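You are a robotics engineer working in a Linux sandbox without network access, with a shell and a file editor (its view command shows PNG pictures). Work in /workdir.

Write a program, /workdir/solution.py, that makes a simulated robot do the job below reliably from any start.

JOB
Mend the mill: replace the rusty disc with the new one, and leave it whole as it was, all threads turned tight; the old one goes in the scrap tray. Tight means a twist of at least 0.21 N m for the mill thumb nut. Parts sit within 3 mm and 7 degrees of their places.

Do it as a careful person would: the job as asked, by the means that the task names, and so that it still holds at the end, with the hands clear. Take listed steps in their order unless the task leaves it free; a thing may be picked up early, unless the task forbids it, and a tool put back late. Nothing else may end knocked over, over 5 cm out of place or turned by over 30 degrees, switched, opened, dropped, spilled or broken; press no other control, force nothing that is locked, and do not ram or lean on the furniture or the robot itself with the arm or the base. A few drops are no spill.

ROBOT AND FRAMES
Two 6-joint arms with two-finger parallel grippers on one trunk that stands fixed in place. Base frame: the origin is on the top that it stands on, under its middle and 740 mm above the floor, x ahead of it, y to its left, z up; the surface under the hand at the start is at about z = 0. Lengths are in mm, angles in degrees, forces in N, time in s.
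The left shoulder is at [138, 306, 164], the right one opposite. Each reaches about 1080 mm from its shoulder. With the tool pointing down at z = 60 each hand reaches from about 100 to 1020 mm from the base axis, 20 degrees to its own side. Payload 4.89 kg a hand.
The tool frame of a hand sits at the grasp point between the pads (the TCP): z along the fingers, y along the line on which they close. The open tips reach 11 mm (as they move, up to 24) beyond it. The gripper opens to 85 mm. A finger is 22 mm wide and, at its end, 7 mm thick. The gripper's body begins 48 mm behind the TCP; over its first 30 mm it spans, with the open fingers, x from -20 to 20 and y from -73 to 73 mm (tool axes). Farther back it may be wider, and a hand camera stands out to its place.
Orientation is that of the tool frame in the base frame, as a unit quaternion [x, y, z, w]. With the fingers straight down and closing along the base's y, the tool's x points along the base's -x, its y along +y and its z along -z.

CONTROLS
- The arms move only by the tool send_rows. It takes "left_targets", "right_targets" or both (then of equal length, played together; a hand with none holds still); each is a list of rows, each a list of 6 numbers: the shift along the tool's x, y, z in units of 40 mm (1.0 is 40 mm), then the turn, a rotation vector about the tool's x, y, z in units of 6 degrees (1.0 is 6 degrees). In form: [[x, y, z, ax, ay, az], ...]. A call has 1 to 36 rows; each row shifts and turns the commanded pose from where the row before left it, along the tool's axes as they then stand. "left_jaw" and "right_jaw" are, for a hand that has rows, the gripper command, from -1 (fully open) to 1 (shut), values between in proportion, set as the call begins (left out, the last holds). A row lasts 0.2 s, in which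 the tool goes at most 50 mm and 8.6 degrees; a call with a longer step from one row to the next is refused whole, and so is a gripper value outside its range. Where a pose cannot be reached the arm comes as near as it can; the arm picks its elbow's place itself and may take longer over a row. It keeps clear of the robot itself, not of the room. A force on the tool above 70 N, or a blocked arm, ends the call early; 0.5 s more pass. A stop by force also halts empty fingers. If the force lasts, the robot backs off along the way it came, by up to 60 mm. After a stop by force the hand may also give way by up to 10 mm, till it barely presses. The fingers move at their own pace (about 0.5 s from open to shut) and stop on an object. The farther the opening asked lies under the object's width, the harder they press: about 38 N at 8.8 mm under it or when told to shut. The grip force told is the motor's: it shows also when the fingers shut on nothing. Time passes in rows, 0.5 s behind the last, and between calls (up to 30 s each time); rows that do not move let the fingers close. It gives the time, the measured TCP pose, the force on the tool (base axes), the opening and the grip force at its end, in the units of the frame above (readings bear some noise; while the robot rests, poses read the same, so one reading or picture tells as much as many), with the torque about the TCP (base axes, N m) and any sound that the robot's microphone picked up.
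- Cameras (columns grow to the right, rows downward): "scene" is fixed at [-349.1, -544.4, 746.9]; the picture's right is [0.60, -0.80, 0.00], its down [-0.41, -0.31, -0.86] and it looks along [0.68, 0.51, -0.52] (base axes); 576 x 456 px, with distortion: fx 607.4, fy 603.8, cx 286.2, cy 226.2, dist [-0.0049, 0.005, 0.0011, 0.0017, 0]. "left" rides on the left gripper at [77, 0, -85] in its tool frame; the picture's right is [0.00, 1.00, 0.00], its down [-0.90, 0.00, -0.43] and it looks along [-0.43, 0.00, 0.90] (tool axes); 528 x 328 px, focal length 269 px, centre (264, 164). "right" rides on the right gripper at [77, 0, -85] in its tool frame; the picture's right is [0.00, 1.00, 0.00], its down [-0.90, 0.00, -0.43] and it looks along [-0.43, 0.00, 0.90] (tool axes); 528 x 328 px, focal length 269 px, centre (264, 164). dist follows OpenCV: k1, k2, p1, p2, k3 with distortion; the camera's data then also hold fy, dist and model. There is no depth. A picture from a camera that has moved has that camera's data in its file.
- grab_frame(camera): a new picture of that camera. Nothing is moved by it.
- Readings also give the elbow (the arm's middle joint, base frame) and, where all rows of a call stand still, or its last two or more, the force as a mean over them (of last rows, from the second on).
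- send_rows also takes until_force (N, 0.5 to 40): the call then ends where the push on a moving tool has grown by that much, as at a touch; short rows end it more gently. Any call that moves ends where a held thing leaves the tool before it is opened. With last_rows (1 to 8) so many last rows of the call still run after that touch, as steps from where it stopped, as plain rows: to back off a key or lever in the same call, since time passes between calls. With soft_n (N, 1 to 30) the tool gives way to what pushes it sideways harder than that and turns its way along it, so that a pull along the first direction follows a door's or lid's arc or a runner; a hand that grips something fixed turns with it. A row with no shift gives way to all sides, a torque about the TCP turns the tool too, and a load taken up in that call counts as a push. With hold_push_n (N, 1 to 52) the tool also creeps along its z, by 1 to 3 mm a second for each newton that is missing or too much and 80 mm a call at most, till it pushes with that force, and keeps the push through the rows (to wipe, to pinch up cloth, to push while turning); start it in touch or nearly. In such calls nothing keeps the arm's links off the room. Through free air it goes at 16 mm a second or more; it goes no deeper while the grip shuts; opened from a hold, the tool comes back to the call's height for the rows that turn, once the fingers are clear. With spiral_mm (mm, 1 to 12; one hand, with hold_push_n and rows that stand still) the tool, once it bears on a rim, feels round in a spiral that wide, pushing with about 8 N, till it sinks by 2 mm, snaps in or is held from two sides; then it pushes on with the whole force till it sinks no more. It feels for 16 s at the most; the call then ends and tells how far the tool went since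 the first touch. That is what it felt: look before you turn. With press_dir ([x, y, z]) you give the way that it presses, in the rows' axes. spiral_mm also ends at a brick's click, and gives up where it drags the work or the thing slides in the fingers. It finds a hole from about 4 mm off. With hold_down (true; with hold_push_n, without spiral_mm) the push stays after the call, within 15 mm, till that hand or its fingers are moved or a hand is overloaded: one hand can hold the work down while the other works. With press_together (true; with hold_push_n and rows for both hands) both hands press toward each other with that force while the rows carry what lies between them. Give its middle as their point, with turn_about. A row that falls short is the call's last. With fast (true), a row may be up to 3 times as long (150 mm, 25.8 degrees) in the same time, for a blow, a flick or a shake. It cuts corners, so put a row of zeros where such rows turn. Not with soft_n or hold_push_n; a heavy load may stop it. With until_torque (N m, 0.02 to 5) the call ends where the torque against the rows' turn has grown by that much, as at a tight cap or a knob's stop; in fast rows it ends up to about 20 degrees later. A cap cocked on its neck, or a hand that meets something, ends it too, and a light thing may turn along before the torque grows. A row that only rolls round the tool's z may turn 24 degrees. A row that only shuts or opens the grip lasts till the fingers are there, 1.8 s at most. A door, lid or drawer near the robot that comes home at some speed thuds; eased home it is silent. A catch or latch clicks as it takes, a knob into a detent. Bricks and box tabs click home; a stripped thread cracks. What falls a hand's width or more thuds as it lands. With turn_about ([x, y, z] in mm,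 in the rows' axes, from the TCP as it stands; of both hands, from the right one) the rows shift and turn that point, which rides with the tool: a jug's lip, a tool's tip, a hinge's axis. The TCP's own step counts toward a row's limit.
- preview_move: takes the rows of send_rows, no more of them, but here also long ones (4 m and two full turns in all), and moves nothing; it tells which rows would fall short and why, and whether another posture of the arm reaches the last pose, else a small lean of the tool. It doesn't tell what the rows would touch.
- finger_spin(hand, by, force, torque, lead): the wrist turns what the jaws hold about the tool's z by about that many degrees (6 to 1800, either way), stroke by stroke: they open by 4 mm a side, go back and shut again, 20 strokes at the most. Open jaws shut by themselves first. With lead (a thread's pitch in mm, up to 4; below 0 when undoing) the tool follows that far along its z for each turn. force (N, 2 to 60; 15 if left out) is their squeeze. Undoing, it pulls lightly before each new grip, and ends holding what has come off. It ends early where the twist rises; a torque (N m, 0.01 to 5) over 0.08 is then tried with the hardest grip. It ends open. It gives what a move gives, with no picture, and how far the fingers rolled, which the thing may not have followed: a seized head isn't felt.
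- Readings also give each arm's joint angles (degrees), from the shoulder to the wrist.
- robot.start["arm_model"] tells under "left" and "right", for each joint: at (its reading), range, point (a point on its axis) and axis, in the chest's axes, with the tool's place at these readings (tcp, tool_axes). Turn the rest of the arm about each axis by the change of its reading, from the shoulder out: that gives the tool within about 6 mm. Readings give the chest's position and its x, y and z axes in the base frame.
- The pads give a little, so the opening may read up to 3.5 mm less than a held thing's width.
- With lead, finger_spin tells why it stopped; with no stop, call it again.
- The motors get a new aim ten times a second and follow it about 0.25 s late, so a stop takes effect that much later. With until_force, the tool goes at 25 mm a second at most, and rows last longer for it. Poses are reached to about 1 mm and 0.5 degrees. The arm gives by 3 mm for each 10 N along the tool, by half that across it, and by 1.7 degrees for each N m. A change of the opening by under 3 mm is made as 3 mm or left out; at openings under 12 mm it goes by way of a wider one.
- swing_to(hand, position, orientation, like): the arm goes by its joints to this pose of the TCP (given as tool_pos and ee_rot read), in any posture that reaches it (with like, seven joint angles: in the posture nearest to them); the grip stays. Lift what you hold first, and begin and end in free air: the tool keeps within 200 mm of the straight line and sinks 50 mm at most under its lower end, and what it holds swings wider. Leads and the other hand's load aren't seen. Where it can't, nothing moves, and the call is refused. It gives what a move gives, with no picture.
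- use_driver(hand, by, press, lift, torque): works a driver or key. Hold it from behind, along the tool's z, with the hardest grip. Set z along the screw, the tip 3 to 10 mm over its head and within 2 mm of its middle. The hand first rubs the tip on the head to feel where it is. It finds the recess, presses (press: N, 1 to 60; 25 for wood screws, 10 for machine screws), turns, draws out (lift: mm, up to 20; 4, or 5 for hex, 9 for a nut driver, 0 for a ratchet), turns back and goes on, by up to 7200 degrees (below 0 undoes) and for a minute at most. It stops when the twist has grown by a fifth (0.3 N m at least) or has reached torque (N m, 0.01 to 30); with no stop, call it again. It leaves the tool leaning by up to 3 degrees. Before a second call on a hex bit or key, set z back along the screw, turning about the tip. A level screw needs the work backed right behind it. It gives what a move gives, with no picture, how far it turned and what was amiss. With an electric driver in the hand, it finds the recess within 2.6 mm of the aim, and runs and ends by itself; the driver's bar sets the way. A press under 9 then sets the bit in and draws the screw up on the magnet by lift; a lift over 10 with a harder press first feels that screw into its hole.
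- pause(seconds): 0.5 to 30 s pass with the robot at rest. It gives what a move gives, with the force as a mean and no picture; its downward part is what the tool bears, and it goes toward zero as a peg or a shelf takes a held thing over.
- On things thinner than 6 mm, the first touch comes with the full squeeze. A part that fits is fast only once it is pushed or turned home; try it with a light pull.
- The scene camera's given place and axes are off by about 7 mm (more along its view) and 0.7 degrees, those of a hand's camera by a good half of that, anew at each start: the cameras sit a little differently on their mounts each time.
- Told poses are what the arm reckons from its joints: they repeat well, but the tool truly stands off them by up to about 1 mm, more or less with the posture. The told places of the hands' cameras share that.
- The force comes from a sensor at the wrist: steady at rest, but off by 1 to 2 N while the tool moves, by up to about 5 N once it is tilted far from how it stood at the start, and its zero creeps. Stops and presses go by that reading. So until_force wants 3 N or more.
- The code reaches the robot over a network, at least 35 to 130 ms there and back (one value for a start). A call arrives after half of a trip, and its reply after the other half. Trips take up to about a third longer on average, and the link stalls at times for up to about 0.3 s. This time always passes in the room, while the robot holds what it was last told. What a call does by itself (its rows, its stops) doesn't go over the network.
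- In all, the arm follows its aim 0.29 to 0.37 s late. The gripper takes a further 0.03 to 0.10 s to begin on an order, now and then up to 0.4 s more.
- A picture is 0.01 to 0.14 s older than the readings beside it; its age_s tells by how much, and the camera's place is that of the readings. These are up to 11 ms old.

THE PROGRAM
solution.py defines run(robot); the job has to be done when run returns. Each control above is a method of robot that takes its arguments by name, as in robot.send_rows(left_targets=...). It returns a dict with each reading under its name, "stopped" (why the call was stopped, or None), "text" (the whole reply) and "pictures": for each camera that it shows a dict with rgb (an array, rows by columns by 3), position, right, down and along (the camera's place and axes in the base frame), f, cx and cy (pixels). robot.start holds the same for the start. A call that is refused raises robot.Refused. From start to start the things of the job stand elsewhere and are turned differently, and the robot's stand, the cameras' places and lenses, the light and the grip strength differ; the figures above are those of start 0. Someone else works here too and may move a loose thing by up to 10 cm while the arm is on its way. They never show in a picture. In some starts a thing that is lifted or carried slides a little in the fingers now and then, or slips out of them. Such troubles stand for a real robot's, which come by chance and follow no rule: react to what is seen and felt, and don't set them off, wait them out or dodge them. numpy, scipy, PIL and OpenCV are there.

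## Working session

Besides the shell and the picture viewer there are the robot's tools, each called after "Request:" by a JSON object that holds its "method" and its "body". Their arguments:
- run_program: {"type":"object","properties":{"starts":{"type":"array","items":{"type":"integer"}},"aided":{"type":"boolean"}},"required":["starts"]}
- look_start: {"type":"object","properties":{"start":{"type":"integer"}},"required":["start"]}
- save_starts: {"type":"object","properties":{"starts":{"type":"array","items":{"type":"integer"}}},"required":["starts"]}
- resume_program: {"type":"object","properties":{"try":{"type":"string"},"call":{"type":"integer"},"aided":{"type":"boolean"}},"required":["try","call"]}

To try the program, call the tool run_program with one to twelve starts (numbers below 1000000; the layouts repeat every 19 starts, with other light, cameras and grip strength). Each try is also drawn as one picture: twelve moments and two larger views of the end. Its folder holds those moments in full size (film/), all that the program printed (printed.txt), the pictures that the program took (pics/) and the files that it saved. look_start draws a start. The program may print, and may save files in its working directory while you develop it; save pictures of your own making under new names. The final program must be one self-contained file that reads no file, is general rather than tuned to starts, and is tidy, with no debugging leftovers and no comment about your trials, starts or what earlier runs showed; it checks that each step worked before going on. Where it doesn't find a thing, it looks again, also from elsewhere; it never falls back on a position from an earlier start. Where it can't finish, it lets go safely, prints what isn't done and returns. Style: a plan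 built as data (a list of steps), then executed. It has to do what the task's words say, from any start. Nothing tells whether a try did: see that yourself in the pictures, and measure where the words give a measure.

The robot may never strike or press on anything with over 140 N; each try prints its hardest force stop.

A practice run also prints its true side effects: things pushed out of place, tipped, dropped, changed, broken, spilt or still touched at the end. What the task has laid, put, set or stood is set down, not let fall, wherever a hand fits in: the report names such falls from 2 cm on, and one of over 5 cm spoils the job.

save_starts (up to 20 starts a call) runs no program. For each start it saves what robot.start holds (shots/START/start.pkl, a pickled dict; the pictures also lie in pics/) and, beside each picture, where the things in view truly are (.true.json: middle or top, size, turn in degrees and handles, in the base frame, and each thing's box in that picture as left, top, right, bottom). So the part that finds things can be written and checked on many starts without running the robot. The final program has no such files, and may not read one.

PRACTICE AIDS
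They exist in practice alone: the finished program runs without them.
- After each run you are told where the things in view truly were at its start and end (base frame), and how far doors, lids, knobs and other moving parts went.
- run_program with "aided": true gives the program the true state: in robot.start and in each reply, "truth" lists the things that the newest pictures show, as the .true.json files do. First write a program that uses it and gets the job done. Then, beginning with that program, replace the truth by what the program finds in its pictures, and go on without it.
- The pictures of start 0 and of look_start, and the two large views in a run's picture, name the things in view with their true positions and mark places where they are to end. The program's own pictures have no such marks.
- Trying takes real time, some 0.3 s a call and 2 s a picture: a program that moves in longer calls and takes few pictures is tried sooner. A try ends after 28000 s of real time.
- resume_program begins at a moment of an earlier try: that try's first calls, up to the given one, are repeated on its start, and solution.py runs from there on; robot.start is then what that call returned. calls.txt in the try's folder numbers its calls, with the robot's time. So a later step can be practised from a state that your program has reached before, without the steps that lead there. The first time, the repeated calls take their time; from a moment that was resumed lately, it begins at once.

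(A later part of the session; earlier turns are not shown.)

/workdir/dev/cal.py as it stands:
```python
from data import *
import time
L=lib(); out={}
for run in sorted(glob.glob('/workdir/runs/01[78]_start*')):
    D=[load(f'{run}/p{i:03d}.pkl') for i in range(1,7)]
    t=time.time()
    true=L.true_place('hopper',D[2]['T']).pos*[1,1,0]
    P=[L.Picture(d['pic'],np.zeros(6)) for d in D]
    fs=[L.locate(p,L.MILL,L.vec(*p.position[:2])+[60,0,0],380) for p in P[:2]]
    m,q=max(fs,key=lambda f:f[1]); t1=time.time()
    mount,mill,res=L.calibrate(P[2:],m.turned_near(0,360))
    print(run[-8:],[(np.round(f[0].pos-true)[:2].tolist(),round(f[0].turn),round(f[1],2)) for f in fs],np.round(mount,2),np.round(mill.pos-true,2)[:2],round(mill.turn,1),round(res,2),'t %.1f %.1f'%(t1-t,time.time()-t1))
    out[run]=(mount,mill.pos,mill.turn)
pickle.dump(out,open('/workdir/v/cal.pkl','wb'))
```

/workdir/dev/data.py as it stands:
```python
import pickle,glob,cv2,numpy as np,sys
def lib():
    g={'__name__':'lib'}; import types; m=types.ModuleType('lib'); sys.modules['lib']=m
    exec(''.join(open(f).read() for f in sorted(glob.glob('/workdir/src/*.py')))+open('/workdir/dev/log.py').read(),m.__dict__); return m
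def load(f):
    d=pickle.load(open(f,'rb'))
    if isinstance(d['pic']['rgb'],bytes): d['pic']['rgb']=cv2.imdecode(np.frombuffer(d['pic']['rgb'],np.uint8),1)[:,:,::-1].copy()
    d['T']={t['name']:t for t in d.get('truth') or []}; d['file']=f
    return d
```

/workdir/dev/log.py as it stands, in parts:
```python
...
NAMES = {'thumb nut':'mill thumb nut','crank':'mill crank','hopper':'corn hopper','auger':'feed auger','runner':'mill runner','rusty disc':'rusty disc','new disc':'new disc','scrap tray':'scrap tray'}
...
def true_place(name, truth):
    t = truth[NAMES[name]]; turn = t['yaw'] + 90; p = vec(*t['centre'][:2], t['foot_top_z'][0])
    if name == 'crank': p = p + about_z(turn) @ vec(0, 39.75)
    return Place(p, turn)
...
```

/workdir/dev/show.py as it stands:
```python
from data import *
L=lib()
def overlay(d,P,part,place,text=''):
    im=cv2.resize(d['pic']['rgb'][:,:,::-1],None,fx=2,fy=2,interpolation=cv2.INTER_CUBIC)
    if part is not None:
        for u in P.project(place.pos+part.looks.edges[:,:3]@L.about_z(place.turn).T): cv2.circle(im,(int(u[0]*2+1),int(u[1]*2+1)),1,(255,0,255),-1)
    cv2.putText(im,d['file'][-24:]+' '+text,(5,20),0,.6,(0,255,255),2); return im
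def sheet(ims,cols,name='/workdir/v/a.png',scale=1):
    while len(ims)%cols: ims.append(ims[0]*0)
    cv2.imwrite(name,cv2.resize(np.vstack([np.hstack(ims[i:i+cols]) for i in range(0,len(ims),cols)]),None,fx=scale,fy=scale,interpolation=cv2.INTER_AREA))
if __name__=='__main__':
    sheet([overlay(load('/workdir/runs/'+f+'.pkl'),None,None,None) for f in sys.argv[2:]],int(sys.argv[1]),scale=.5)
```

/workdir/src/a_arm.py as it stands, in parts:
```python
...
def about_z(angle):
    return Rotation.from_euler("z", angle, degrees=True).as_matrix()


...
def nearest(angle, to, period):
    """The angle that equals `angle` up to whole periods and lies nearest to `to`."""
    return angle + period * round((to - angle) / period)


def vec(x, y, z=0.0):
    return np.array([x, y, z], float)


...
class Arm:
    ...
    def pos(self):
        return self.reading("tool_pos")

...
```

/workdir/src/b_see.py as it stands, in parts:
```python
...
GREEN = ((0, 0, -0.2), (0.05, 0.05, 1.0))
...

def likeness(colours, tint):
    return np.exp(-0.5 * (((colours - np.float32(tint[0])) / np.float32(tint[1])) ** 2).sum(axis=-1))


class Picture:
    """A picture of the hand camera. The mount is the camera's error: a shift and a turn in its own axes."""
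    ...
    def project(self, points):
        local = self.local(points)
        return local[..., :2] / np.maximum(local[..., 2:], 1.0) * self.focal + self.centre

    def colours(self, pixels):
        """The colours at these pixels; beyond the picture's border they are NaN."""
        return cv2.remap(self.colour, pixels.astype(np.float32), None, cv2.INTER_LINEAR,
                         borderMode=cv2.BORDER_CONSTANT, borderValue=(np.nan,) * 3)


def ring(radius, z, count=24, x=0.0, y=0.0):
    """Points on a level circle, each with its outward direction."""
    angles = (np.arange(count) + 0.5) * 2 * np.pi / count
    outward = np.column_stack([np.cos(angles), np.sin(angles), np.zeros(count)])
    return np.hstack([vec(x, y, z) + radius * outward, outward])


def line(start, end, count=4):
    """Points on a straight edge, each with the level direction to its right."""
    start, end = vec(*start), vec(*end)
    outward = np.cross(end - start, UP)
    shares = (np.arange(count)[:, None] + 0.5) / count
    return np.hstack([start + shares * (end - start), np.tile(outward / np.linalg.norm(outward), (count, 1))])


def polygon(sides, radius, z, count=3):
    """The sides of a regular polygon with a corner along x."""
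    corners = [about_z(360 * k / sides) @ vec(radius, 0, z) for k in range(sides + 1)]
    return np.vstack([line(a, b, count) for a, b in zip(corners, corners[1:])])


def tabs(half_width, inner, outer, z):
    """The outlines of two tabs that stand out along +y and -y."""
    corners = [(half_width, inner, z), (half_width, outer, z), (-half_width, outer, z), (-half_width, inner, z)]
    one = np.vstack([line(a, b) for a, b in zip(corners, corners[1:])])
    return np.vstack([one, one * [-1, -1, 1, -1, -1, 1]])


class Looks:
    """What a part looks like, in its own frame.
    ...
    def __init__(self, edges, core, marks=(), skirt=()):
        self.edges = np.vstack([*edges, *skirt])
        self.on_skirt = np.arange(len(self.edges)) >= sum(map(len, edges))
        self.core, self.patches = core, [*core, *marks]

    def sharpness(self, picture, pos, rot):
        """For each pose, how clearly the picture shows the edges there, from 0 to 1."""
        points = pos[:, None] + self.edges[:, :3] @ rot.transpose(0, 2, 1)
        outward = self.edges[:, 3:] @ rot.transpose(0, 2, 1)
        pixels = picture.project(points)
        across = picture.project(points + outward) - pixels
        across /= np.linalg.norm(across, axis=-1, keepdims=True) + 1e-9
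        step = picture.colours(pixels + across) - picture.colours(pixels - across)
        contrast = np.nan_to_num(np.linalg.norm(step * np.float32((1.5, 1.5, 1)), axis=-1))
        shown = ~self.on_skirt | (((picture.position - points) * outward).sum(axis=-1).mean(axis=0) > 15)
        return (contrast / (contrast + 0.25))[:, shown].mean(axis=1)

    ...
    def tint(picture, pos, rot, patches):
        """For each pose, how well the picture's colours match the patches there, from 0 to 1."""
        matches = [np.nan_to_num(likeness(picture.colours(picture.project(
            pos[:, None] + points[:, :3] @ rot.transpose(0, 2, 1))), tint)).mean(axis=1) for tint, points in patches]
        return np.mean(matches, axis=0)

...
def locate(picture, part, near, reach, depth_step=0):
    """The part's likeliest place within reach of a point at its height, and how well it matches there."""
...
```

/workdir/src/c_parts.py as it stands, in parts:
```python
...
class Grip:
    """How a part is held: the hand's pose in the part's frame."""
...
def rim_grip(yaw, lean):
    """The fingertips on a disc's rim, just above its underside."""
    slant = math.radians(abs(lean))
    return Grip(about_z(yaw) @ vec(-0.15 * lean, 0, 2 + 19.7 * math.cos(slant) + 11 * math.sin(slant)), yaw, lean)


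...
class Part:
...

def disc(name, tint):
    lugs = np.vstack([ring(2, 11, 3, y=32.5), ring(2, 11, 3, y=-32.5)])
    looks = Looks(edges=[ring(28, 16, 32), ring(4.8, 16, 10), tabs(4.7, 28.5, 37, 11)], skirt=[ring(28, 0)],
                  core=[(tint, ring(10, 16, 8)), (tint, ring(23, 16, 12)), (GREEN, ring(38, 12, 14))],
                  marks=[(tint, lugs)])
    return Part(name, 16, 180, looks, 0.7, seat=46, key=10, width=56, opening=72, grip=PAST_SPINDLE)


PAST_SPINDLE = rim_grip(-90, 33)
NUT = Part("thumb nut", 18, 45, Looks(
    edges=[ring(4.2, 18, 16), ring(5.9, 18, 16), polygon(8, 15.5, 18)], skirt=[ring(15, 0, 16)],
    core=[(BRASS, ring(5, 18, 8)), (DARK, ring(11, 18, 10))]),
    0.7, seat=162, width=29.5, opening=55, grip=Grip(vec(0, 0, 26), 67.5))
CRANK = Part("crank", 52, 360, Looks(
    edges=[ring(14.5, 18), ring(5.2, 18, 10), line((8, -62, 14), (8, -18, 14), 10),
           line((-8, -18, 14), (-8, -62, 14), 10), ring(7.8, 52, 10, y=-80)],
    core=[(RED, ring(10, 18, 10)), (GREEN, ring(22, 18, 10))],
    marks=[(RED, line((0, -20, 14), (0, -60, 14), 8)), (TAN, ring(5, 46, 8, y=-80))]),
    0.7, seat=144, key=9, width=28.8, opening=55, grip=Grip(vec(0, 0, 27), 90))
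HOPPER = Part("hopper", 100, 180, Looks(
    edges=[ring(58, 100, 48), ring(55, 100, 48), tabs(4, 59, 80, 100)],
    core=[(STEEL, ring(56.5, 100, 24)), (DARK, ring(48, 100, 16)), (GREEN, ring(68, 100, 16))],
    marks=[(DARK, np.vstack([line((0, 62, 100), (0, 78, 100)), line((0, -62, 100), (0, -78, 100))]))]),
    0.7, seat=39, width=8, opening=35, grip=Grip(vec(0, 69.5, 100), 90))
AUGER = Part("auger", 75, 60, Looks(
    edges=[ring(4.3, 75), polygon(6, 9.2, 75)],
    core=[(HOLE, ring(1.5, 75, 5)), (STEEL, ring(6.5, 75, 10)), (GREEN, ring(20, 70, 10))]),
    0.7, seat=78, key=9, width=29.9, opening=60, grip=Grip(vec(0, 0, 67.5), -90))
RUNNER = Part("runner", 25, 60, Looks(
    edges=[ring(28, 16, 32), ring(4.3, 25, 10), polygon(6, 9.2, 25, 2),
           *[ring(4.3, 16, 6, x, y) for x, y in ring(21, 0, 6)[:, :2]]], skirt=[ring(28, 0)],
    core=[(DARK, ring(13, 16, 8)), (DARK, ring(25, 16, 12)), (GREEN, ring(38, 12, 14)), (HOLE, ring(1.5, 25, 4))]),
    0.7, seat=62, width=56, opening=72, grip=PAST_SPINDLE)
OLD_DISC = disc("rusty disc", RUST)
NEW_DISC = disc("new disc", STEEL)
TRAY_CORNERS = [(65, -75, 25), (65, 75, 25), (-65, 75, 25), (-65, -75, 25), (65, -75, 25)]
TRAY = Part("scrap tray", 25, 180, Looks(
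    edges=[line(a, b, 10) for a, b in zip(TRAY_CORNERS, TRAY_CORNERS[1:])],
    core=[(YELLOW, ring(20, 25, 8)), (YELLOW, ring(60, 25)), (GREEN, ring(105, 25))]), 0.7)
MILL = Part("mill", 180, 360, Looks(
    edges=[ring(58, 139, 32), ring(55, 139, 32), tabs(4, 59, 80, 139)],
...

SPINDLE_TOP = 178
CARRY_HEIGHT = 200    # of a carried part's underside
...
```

```bash
cd /workdir && python3 - <<'E'
s=open('src/b_see.py').read()
a=s.index('GREEN = '); b=s.index('\n\ndef likeness')
s=s[:a]+'''GREEN = ((0, 0, -0.2), (0.05, 0.045, 0.8))
DARK = ((0.14, 0.125, -0.8), (0.06, 0.055, 0.5))
HOLE = ((0.08, 0.06, -1.9), (0.15, 0.12, 0.55))
STEEL = ((0.16, 0.105, 0.2), (0.07, 0.05, 0.5))
RED = ((0.85, 0.06, -0.7), (0.22, 0.08, 0.55))
TAN = ((0.38, -0.25, 0.05), (0.08, 0.13, 0.45))
BRASS = ((0.31, -0.33, -0.5), (0.1, 0.2, 0.55))
YELLOW = ((0.39, -0.8, 0), (0.09, 0.42, 0.55))
RUST = ((0.55, -0.15, -0.55), (0.09, 0.09, 0.45))

# How the outside of an edge compares with its inside.
LIGHTER, DARKER, EITHER = 1, -1, 0
'''+s[b:]
s=s.replace('''        self.edges = np.vstack([*edges, *skirt])
        self.on_skirt = np.arange(len(self.edges)) >= sum(map(len, edges))''','''        self.edges = np.vstack([points for _, points in [*edges, *skirt]])
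        self.shades = np.concatenate([[shade] * len(points) for shade, points in [*edges, *skirt]])
        self.on_skirt = np.arange(len(self.edges)) >= sum(len(points) for _, points in edges)''')
s=s.replace('''        step = picture.colours(pixels + across) - picture.colours(pixels - across)
        contrast = np.nan_to_num(np.linalg.norm(step * np.float32((1.5, 1.5, 1)), axis=-1))''','''        step = np.nan_to_num(picture.colours(pixels + across) - picture.colours(pixels - across))
        contrast = np.linalg.norm(step * np.float32((1.5, 1.5, 1)), axis=-1) * (step[..., 2] * self.shades >= 0)''')
s=s.replace("        return np.mean(matches, axis=0)","        return np.exp(np.log(np.array(matches) + 0.05).mean(axis=0))")
s=s.replace("[:5]]","[:6]]")
open('src/b_see.py','w').write(s)
s=open('src/c_parts.py').read()
a=s.index('def disc('); b=s.index('SPINDLE_TOP')
new='''def disc(name, tint):
    lugs = np.vstack([ring(2, 11, 3, y=32.5), ring(2, 11, 3, y=-32.5)])
    looks = Looks(
        edges=[(EITHER, ring(28, 16, 32)), (LIGHTER, ring(4.8, 16, 10)), (EITHER, tabs(4.7, 28.5, 37, 11))],
        skirt=[(EITHER, ring(28, 0))],
        core=[(tint, ring(10, 16, 8)), (tint, ring(23, 16, 12)), (GREEN, ring(38, 12, 14))],
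        marks=[(tint, lugs)])
    return Part(name, 16, 180, looks, 0.7, seat=46, key=10, width=56, opening=72, grip=PAST_SPINDLE)


def hopper_top(z):
    return [(DARKER, ring(58, z, 48)), (LIGHTER, ring(55, z, 48)), (LIGHTER, tabs(4, 59, 80, z))]


def crank_arm(z):
    return [(RED, line((0, -20, z + 14), (0, -60, z + 14), 8)), (TAN, ring(5, z + 46, 8, y=-80))]


PAST_SPINDLE = rim_grip(-90, 33)
NUT = Part("thumb nut", 18, 45, Looks(
    edges=[(LIGHTER, ring(4.2, 18, 16)), (DARKER, ring(5.9, 18, 16)), (EITHER, polygon(8, 15.5, 18))],
    skirt=[(LIGHTER, ring(15, 0, 16))],
    core=[(BRASS, ring(5, 18, 8)), (DARK, ring(11, 18, 10))]),
    0.7, seat=162, width=29.5, opening=55, grip=Grip(vec(0, 0, 26), 67.5))
CRANK = Part("crank", 52, 360, Looks(
    edges=[(EITHER, ring(14.5, 18)), (LIGHTER, ring(5.2, 18, 10)), (EITHER, ring(7.8, 52, 10, y=-80)),
           (EITHER, line((8, -62, 14), (8, -18, 14), 10)), (EITHER, line((-8, -18, 14), (-8, -62, 14), 10))],
    core=[(RED, ring(10, 18, 10)), (GREEN, ring(22, 18, 10))],
    marks=crank_arm(0)),
    0.7, seat=144, key=9, width=28.8, opening=55, grip=Grip(vec(0, 0, 27), 90))
HOPPER = Part("hopper", 100, 180, Looks(
    edges=hopper_top(100),
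    core=[(STEEL, ring(56.5, 100)), (DARK, ring(44, 100, 16)), (GREEN, ring(68, 100, 16))],
    marks=[(DARK, np.vstack([line((0, 62, 100), (0, 78, 100)), line((0, -62, 100), (0, -78, 100))]))]),
    0.7, seat=39, width=8, opening=35, grip=Grip(vec(0, 69.5, 100), 90))
AUGER = Part("auger", 75, 60, Looks(
    edges=[(LIGHTER, ring(4.3, 75)), (EITHER, polygon(6, 9.2, 75))],
    core=[(HOLE, ring(1.5, 75, 5)), (STEEL, ring(6.5, 75, 10)), (GREEN, ring(20, 70, 10))]),
    0.7, seat=78, key=9, width=29.9, opening=60, grip=Grip(vec(0, 0, 67.5), -90))
RUNNER = Part("runner", 25, 60, Looks(
    edges=[(EITHER, ring(28, 16, 32)), (LIGHTER, ring(4.3, 25, 10)), (EITHER, polygon(6, 9.2, 25, 2)),
           *[(LIGHTER, ring(4.3, 16, 6, x, y)) for x, y in ring(21, 0, 6)[:, :2]]],
    skirt=[(LIGHTER, ring(28, 0))],
    core=[(DARK, ring(13, 16, 8)), (DARK, ring(25, 16, 12)), (GREEN, ring(38, 12, 14)), (HOLE, ring(1.5, 25, 4))]),
    0.7, seat=62, width=56, opening=72, grip=PAST_SPINDLE)
OLD_DISC = disc("rusty disc", RUST)
NEW_DISC = disc("new disc", STEEL)
TRAY_CORNERS = [(65, -75, 25), (65, 75, 25), (-65, 75, 25), (-65, -75, 25), (65, -75, 25)]
TRAY = Part("scrap tray", 25, 180, Looks(
    edges=[(EITHER, line(a, b, 10)) for a, b in zip(TRAY_CORNERS, TRAY_CORNERS[1:])],
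    core=[(YELLOW, ring(40, 25, 12)), (YELLOW, ring(60, 25)), (GREEN, ring(105, 25))]), 0.7)
MILL = Part("mill", 180, 360, Looks(
    edges=hopper_top(139),
    core=[(STEEL, ring(56.5, 139)), (DARK, ring(44, 139, 16)), (DARK, ring(11, 180, 8)), (GREEN, ring(85, 139, 12))],
    marks=crank_arm(144)), 0.7)

'''
open('src/c_parts.py','w').write(s[:a]+new+s[b:])
E
cd dev && python3 cal.py && cat > loc.py <<'E'
from show import *
C=pickle.load(open('/workdir/v/cal.pkl','rb'))
PARTS={p.name:p for p in (L.NUT,L.CRANK,L.HOPPER,L.AUGER,L.RUNNER,L.OLD_DISC,L.NEW_DISC,L.TRAY)}
rng=np.random.default_rng(0); S={}; bad=[]; neg={}
only=sys.argv[1:] or list(PARTS)
for run,(mount,mp,mt) in C.items():
    for f in sorted(glob.glob(run+'/p*.pkl')):
        d=load(f)
        if d['held'] or d['who'][2] not in('_see','let_go'): continue
        P=L.Picture(d['pic'],mount)
        for n in only:
            p=PARTS[n]; pl=L.true_place(n,d['T']) if L.NAMES[n] in d['T'] else None
            if pl is not None and pl.pos[2]<10:
                u=P.project(pl.pos+min(p.height,100)*L.UP); dist=np.linalg.norm(pl.pos+p.height*L.UP-P.position)
                if not(170<u[0]<360 and 50<u[1]<190) or dist>450 or n=='rusty disc': continue
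                e,q=L.locate(P,p,pl.pos+L.vec(*rng.uniform(-70,70,2)),110)
                err=np.r_[(e.pos-pl.pos)[:2],L.nearest(e.turn-pl.turn,0,p.period)]
                S.setdefault((n,'near' if dist<230 else 'far'),[]).append(np.r_[np.linalg.norm(err[:2]),abs(err[2]),q])
                if np.linalg.norm(err[:2])>(1.6 if dist<230 else 4) or (dist<230 and abs(err[2])>5): bad.append(overlay(d,P,p,e,'%s %s %.2f'%(n,np.round(err,1),q)))
            elif d['who'][2]=='_see' and rng.random()<.25:
                e,q=L.locate(P,p,L.vec(*d['pos'][:2]),150); neg.setdefault(n,[]).append(q)
for k,v in sorted(S.items()):
    v=np.array(v); print(k,len(v),'xy',np.round(np.percentile(v[:,0],[50,90,100]),1),'turn',np.round(np.percentile(v[:,1],[50,90,100]),1),'q',np.round(np.percentile(v[:,2],[0,10,50]),2))
for k,v in neg.items(): print('neg',k,len(v),np.round(np.sort(v)[-4:],2))
print(len(bad))
if bad: sheet(bad[:12],3,scale=.5)
E
time python3 loc.py
```

```text
7_start0 [([-3.0, 4.0], 356, 1.34), ([-2.0, 3.0], 0, 1.44)] [-2.87 -0.53 -1.73 -0.39 -0.12  0.02] [-0.06  0.  ] -0.4 0.17 t 1.6 2.0
_start12 [([2.0, -6.0], 6, 0.87), ([2.0, -2.0], 0, 1.34)] [ 3.61 -1.43  4.47 -0.1   0.04 -0.13] [0.05 0.36] 0.4 0.18 t 1.7 1.7
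8_start1 [([-4.0, -0.0], 356, 1.28), ([-4.0, -3.0], 0, 1.35)] [ 1.43  3.34 -1.77 -0.04 -0.08  0.16] [-0.36 -0.62] -0.3 0.08 t 1.5 1.6
_start10 [([0.0, -2.0], 6, 1.08), ([-4.0, 3.0], 359, 1.12)] [ 0.61 -0.64  6.06 -0.19  0.02  0.26] [-0.6  -0.19] 0.3 0.13 t 1.5 1.4
_start11 [([2.0, 8.0], 356, 1.08), ([1.0, 7.0], -1, 1.16)] [-3.58 -0.97 -2.64  0.02 -0.39 -0.  ] [0.12 0.1 ] 0.1 0.16 t 1.5 1.8
_start13 [([2.0, -1.0], 355, 1.38), ([5.0, 4.0], 0, 1.19)] [ 1.86 -0.96  3.69  0.37 -0.16 -0.43] [0.2  0.36] 0.5 0.15 t 1.4 1.4
_start14 [([-5.0, 4.0], 356, 1.4), ([-2.0, 8.0], 0, 1.29)] [-2.39 -2.29  3.35 -0.94 -0.24  0.18] [-0.11  0.26] -0.5 0.16 t 1.5 1.3
8_start2 [([-11.0, 62.0], 201, 0.5), ([5.0, 1.0], 2, 1.37)] [-0.14 -3.78 -1.43  0.07 -0.13  0.31] [-0.17  0.16] 0.0 0.17 t 1.6 1.7
8_start3 [([-0.0, -11.0], 180, 0.66), ([-2.0, -4.0], -1, 1.07)] [ 1.86 -1.44  5.4  -0.24  0.41  0.21] [ 0.24 -0.02] 0.4 0.26 t 1.6 1.4
8_start4 [([-8.0, -4.0], 179, 0.7), ([-8.0, 0.0], 7, 1.12)] [-0.89  4.41  5.08 -0.16  0.25 -0.32] [-0.74 -0.34] 0.1 0.21 t 1.4 1.4
8_start5 [([-5.0, -3.0], 4, 1.35), ([-3.0, -3.0], 1, 1.36)] [ 3.24  3.3   0.05 -0.19 -0.2   0.52] [0.2  0.23] -0.5 0.16 t 1.5 1.4
8_start6 [([1.0, -2.0], 195, 0.53), ([-4.0, -6.0], 2, 1.37)] [ 3.54  1.3  -5.78 -0.35  0.23  0.5 ] [-0.46  0.23] -0.2 0.16 t 1.5 1.4
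8_start7 [([-3.0, -5.0], 356, 1.08), ([-4.0, -6.0], 0, 1.06)] [ 1.91  2.65 -0.21 -0.15  0.43  0.01] [ 0.2  -0.23] 0.2 0.14 t 1.4 1.4
8_start9 [([-3.0, -7.0], 355, 0.95), ([-3.0, 6.0], -1, 1.06)] [-0.44  2.51 14.84 -0.09  0.41 -0.46] [0.09 0.21] -2.4 0.24 t 1.5 1.3
('auger', 'far') 8 xy [0.6 1.3 1.3] turn [ 8.4 26.2 28.2] q [1.34 1.36 1.46]
('auger', 'near') 14 xy [0.6 1.  1.5] turn [ 8.4 14.7 29.4] q [1.19 1.25 1.3 ]
('crank', 'far') 13 xy [1.2 2.2 2.4] turn [0.2 0.8 1.2] q [0.99 1.32 1.41]
('crank', 'near') 16 xy [1.2 2.  2.5] turn [0.2 0.8 1. ] q [1.18 1.3  1.4 ]
('hopper', 'far') 7 xy [0.9 1.2 1.2] turn [0.2 0.4 0.5] q [1.39 1.44 1.49]
('hopper', 'near') 12 xy [0.7 0.8 1.1] turn [0.2 0.5 0.8] q [0.79 0.79 1.18]
('new disc', 'far') 9 xy [1.3 1.4 2.1] turn [0.4 0.9 1. ] q [1.41 1.44 1.53]
('new disc', 'near') 19 xy [0.9 1.8 2.1] turn [0.2 0.8 1. ] q [1.22 1.43 1.5 ]
('runner', 'far') 11 xy [0.8 1.3 1.8] turn [0.5 0.8 0.8] q [1.13 1.16 1.36]
('runner', 'near') 14 xy [0.8 1.6 1.8] turn [0.4 1.1 1.2] q [1.19 1.21 1.27]
('scrap tray', 'far') 9 xy [0.5 3.3 4.5] turn [0.5 0.7 1.4] q [1.43 1.43 1.49]
('scrap tray', 'near') 7 xy [1.6 2.8 3. ] turn [0.4 0.9 1.1] q [1.01 1.06 1.11]
('thumb nut', 'far') 15 xy [0.9 1.5 1.8] turn [ 5.  10.8 20.4] q [1.17 1.28 1.55]
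('thumb nut', 'near') 16 xy [0.5 0.7 0.8] turn [ 6.  13.5 19.2] q [1.04 1.31 1.48]
neg rusty disc 13 [0.48 0.48 0.48 0.53]
neg runner 13 [0.7  0.73 0.73 0.75]
neg new disc 13 [0.89 0.92 0.93 1.02]
neg hopper 9 [0.39 0.45 0.47 0.49]
neg crank 2 [0.34 0.65]
neg auger 7 [0.7  0.72 0.82 0.87]
34
real	0m55.652s
user	0m53.642s
sys	0m2.763s
```

```bash
cd /workdir/dev && cat > zoom.py <<'E'
from show import *
C=pickle.load(open('/workdir/v/cal.pkl','rb'))
PARTS={p.name:p for p in (L.NUT,L.CRANK,L.HOPPER,L.AUGER,L.RUNNER,L.OLD_DISC,L.NEW_DISC,L.TRAY)}
ims=[]
for n,idx,R in (('auger',54,40),('thumb nut',72,40),('crank',66,90),('new disc',42,80)):
  for run in ('018_start1','018_start7','018_start11','018_start14','018_start6'):
    run='/workdir/runs/'+run; step={'auger':'put on the auger','thumb nut':'screw the thumb nut tight','crank':'put on the crank','new disc':'put on the new disc'}[n]
    d=[d for d in (load(f'{run}/p{i:03d}.pkl') for i in range(idx-2,idx+2)) if d['step']==step and d['who'][2]=='_see'][-1]
    P=L.Picture(d['pic'],C[run][0]); p=PARTS[n]; pl=L.true_place(n,d['T']); e,q=L.locate(P,p,pl.pos,20)
    print(n,np.round(L.about_z(-np.degrees(np.arctan2(-d['rot'][0,1],d['rot'][1,1])))@(e.pos-pl.pos),1)[:2],round(L.nearest(e.turn-pl.turn,0,p.period),1),end='; ')
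    c=P.project(e.pos+(min(p.height,18) if n!='auger' else 70)*L.UP+(L.about_z(e.turn)@[0,-35,0] if n=='crank' else 0)); k=160/R
    M=np.array([[k,0,160-k*c[0]],[0,k,160-k*c[1]]]); im=cv2.warpAffine(d['pic']['rgb'][:,:,::-1],M,(320,320),flags=cv2.INTER_CUBIC); im=(255*(im/255.)**.7).astype(np.uint8)
    for u in P.project(e.pos+p.looks.edges[:,:3]@L.about_z(e.turn).T): cv2.circle(im,(int(round((u[0]-c[0])*k+160)),int(round((u[1]-c[1])*k+160))),1,(255,0,255),-1)
    ims.append(im)
  print()
sheet(ims,5)
E
python3 zoom.py
```

```text
auger [1.  0.9] -10.8; auger [0.3 0.2] 16.5; auger [0.3 0.2] 30.0; auger [-0.  -0.2] -1.9; auger [ 0.2 -0.7] 3.1; 
thumb nut [ 0.1 -0.6] 1.2; thumb nut [0.3 0.4] -4.0; thumb nut [ 0.2 -0.4] -5.2; thumb nut [-0.3  0.6] 5.1; thumb nut [0.1 0.7] -6.2; 
crank [-1.   0.6] -0.4; crank [-0.2 -0.2] 0.2; crank [-2.5  0.2] 0.1; crank [-0.3  0.4] -1.0; crank [ 0.2 -0.2] -0.2; 
new disc [0.1 0. ] -0.1; new disc [-0.3  0.6] 0.2; new disc [-0.2  0.8] 0.1; new disc [-0.7 -1. ] 0.0; new disc [-0.7 -0.4] 0.1; 
```

View /workdir/v/a.png

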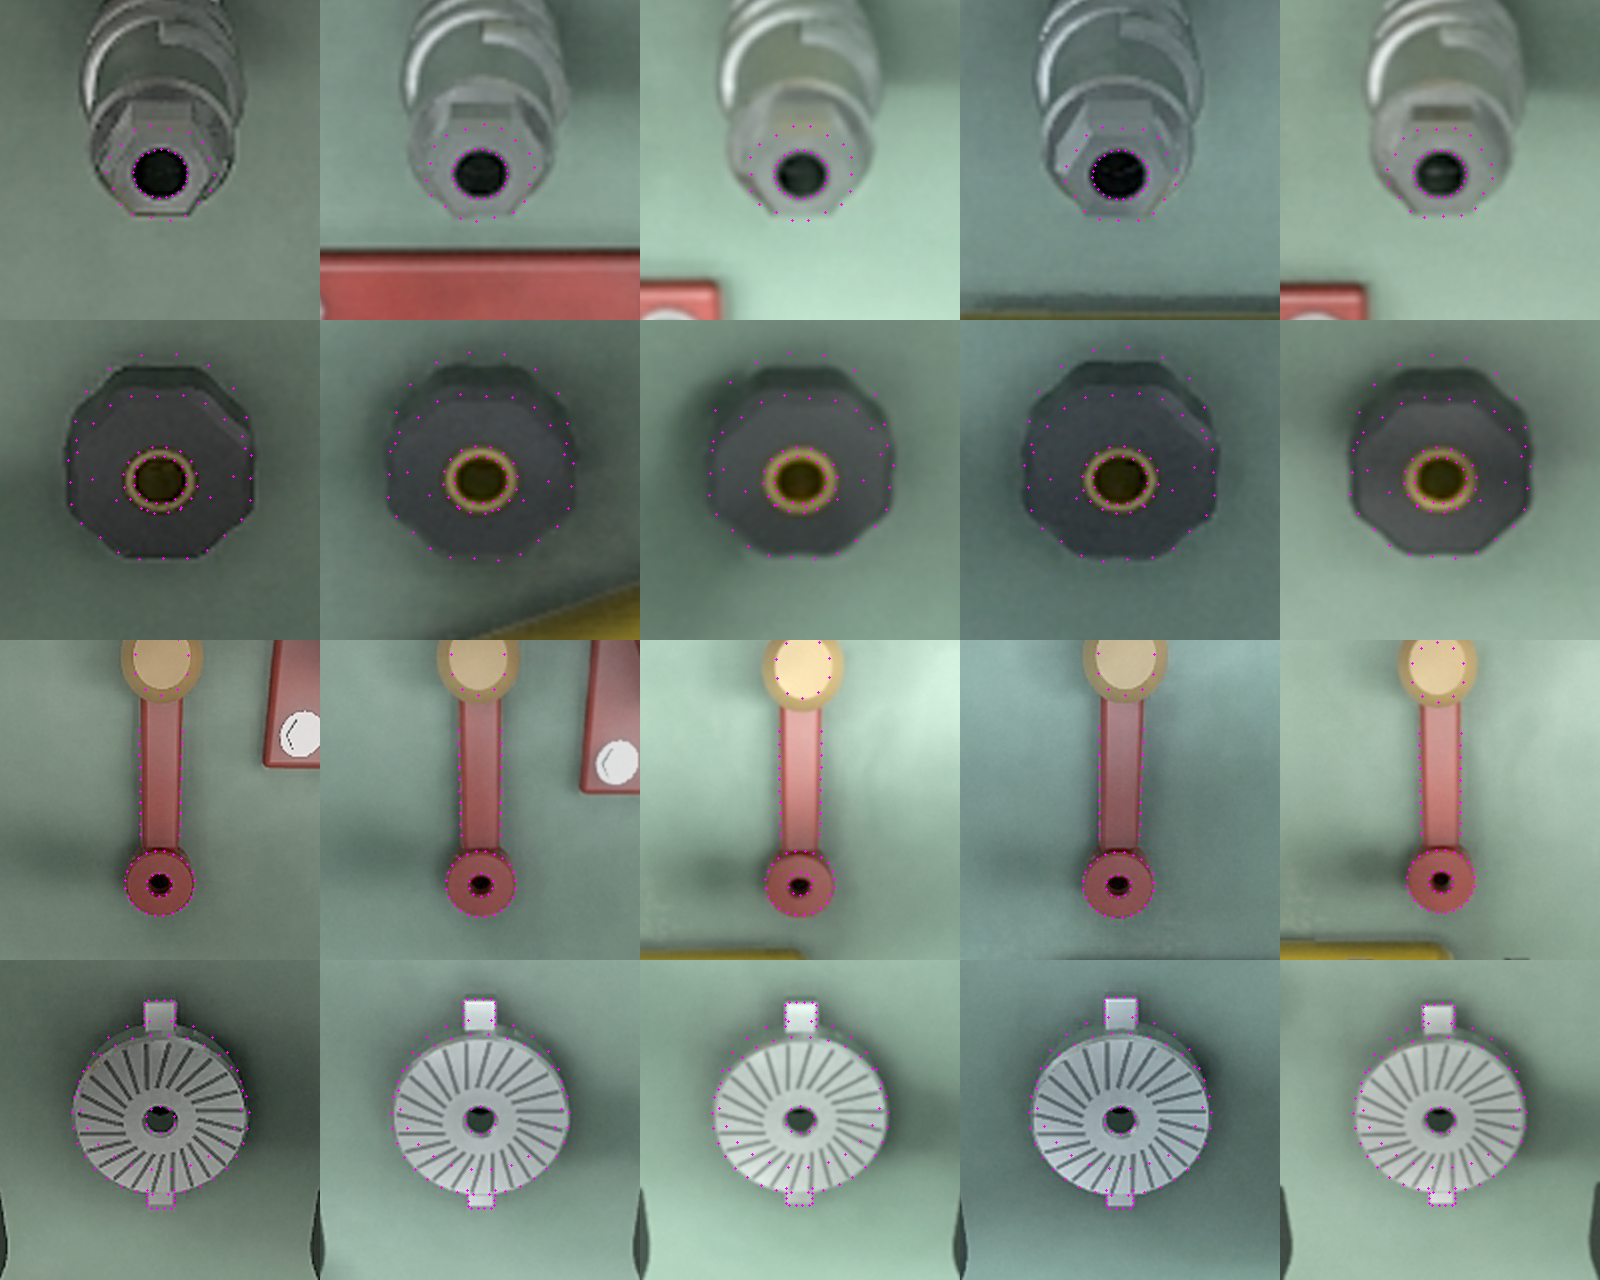

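```bash
cd /workdir && wc -l src/*.py dev/*.py && cat src/a_arm.py
```

```text
  206 src/a_arm.py
  207 src/b_see.py
  103 src/c_parts.py
  284 src/d_job.py
   14 dev/aid.py
   14 dev/cal.py
    6 dev/chk.py
   17 dev/col.py
    9 dev/data.py
   16 dev/e1.py
   44 dev/e10.py
   32 dev/e11.py
   20 dev/e12.py
   29 dev/e13.py
   23 dev/e14.py
   22 dev/e2.py
   23 dev/e3.py
   11 dev/e4.py
   32 dev/e5.py
   29 dev/e6.py
   40 dev/e7.py
   32 dev/e8.py
   13 dev/e9.py
   36 dev/kin.py
   26 dev/loc.py
   48 dev/log.py
   11 dev/mont.py
   26 dev/p1.py
   17 dev/rect.py
   12 dev/show.py
   22 dev/tints.py
   65 dev/xlib.py
   16 dev/zoom.py
 1505 total
"""Mend the corn mill: swap its rusty disc for the new one and build it up again.

The left arm does the work and sees with its hand camera; the right arm keeps out of the way.
Lengths are in mm, angles in degrees, forces in N, all in the base frame unless said otherwise.
"""
import math
from dataclasses import dataclass, replace

import cv2
import numpy as np
from scipy.optimize import least_squares
from scipy.spatial.transform import Rotation

UP = np.array([0.0, 0.0, 1.0])
FINGERS_DOWN = np.diag([-1.0, 1.0, -1.0])


class Trouble(Exception):
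    """A step did not work out."""


class Dropped(Trouble):
    """The part has left the fingers."""


def about_z(angle):
    return Rotation.from_euler("z", angle, degrees=True).as_matrix()


def about_y(angle):
    return Rotation.from_euler("y", angle, degrees=True).as_matrix()


def nearest(angle, to, period):
    """The angle that equals `angle` up to whole periods and lies nearest to `to`."""
    return angle + period * round((to - angle) / period)


def vec(x, y, z=0.0):
    return np.array([x, y, z], float)


# ---------------------------------------------------------------- moving

@dataclass(frozen=True)
class Pose:
    """A hand pose: fingers down, leant towards the camera's side, then turned about the vertical."""
    pos: np.ndarray
    yaw: float = 0.0
    lean: float = 0.0

    @property
    def rot(self):
        return about_z(self.yaw) @ about_y(-self.lean) @ FINGERS_DOWN

    def raised(self, by):
        return replace(self, pos=self.pos + by * UP)

    def at_height(self, z):
        return self.raised(z - self.pos[2])


class Arm:
    """One arm. Rows count from the commanded pose, so that pose is tracked here as the aim."""
    STILL = [0.0] * 6

    def __init__(self, robot, side):
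        self.robot, self.side = robot, side
        self.reply = robot.start
        self.yaw = 0.0
        self.trust_readings()

    def reading(self, name):
        return np.array(self.reply[f"{self.side}_{name}"], float)

    @property
    def pos(self):
        return self.reading("tool_pos")

    @property
    def rot(self):
        return Rotation.from_quat(self.reading("ee_rot")).as_matrix()

    @property
    def width(self):
        return float(self.reading("width"))

    @property
    def twist(self):
        return float(self.reading("torque")[2])

    @property
    def pose(self):
        """The pose as measured."""
        return self.as_pose(self.pos, self.rot)

    @property
    def aim(self):
        """The pose as commanded."""
        return self.as_pose(self.aim_pos, self.aim_rot)

    @property
    def middle_yaw(self):
        """The yaw at which the last joint would stand in the middle of its range, here."""
        return self.pose.yaw - self.reading("joint angles")[-1]

    def as_pose(self, pos, rot):
        yaw = nearest(math.degrees(math.atan2(-rot[0, 1], rot[1, 1])), self.yaw, 360)
        fingers = about_z(-yaw) @ rot[:, 2]
        return Pose(pos, yaw, math.degrees(math.atan2(fingers[0], -fingers[2])))

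    def trust_readings(self):
        self.aim_pos, self.aim_rot = self.pos, self.rot

    def send(self, rows, **options):
        """Plays rows; tells whether they ran to their end."""
        self.reply = self.robot.send_rows(**{f"{self.side}_targets": rows}, **options)
        return not self.reply["stopped"] and not any("out of reach" in key for key in self.reply)

    @staticmethod
    def row(pos, rot, to):
        turn = Rotation.from_matrix(rot.T @ to.rot).as_rotvec(degrees=True)
        return [float(v) for v in np.r_[rot.T @ (to.pos - pos) / 40, turn / 6]]

    def way_to(self, target, step, start=None):
        """The poses on the straight way to the target, one for each row."""
        start = start or self.aim
        shift, yaw, lean = target.pos - start.pos, target.yaw - start.yaw, target.lean - start.lean
        count = max(1, math.ceil(np.linalg.norm(shift) / step), math.ceil(math.hypot(yaw, lean) / 7))
        return [Pose(start.pos + s * shift, start.yaw + s * yaw, start.lean + s * lean)
                for s in np.arange(1, count + 1) / count]

    def rows_along(self, way):
        starts = [(self.aim_pos, self.aim_rot)] + [(pose.pos, pose.rot) for pose in way]
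        return [self.row(pos, rot, to) for (pos, rot), to in zip(starts, way)]

    def follow(self, way, **options):
        """Follows the poses; tells whether it got to the last one."""
        for first in range(0, len(way), 36):
            piece = way[first:first + 36]
            start, end = self.aim_pos, piece[-1]
            if not self.send(self.rows_along(piece), **options):
                self.yaw = min(piece, key=lambda pose: np.linalg.norm(pose.pos - self.pos)
                               + np.linalg.norm(pose.rot - self.rot)).yaw
                self.trust_readings()
                line = end.pos - start
                if "until_force" in options and self.reply["stopped"] and line.any():
                    self.aim_pos = start + line * (self.pos - start).dot(line) / line.dot(line)
                    self.aim_rot = end.rot
                return False
            self.aim_pos, self.aim_rot, self.yaw = end.pos, end.rot, end.yaw
        return True

    def move(self, target, step=35):
        """Goes through free air."""
        if not self.follow(self.way_to(target, step)):
            raise Trouble(f"the {self.side} arm was stopped on its way")
        slip = Rotation.from_matrix(self.aim_rot.T @ self.rot).as_rotvec()
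        self.aim_pos = self.aim_pos + 0.4 * (self.pos - self.aim_pos)
        self.aim_rot = self.aim_rot @ Rotation.from_rotvec(0.4 * slip).as_matrix()

    def settle(self, target):
        """Goes through free air, and corrects until the readings agree with the target."""
        self.move(target)
        for _ in range(2):
            if np.linalg.norm((self.pos - target.pos)[:2]) > 0.55:
                self.aim_pos = self.pos
                self.move(target)

    def feel(self, target, force, step=4):
        """Goes slowly towards the target; tells whether it met something first."""
        return not self.follow(self.way_to(target, step), until_force=force)

    def roll(self, angle, sink=0.0, step=22.5, **options):
        """Turns about the fingers' axis, anticlockwise from above; tells whether it ran to its end."""
        count = math.ceil(abs(angle) / step)
        before = self.reading("joint angles")[-1]
        done = self.send([[0, 0, sink / count / 40, 0, 0, -angle / count / 6]] * count, **options)
        self.yaw += self.reading("joint angles")[-1] - before
        if done:
            self.aim_pos = self.aim_pos + sink * self.aim_rot[:, 2]
            self.aim_rot = self.aim_rot @ about_z(-angle)
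        else:
            self.trust_readings()
        return done

    def spiral(self, radius, force):
        """Feels round for the hole, pushing straight down."""
        self.send([self.STILL] * 3, hold_push_n=force, spiral_mm=radius,
                  press_dir=[float(v) for v in self.rot.T @ -UP])
        self.trust_readings()

    def jaws(self, opening):
        self.send([self.STILL] * 2, **{f"{self.side}_jaw": 1 - 2 * opening / 85})

    def can_pass(self, poses):
        """Whether the arm reaches all the way through these poses."""
        way = []
        for pose in poses:
            way += self.way_to(pose, 1e3, way[-1] if way else None)[2::3] + [pose]
        try:
            reply = self.robot.preview_move(**{f"{self.side}_targets": self.rows_along(way)})
        except self.robot.Refused:
            return False
        self.preview = reply["text"]
        return "every row is in reach" in reply["text"]
```

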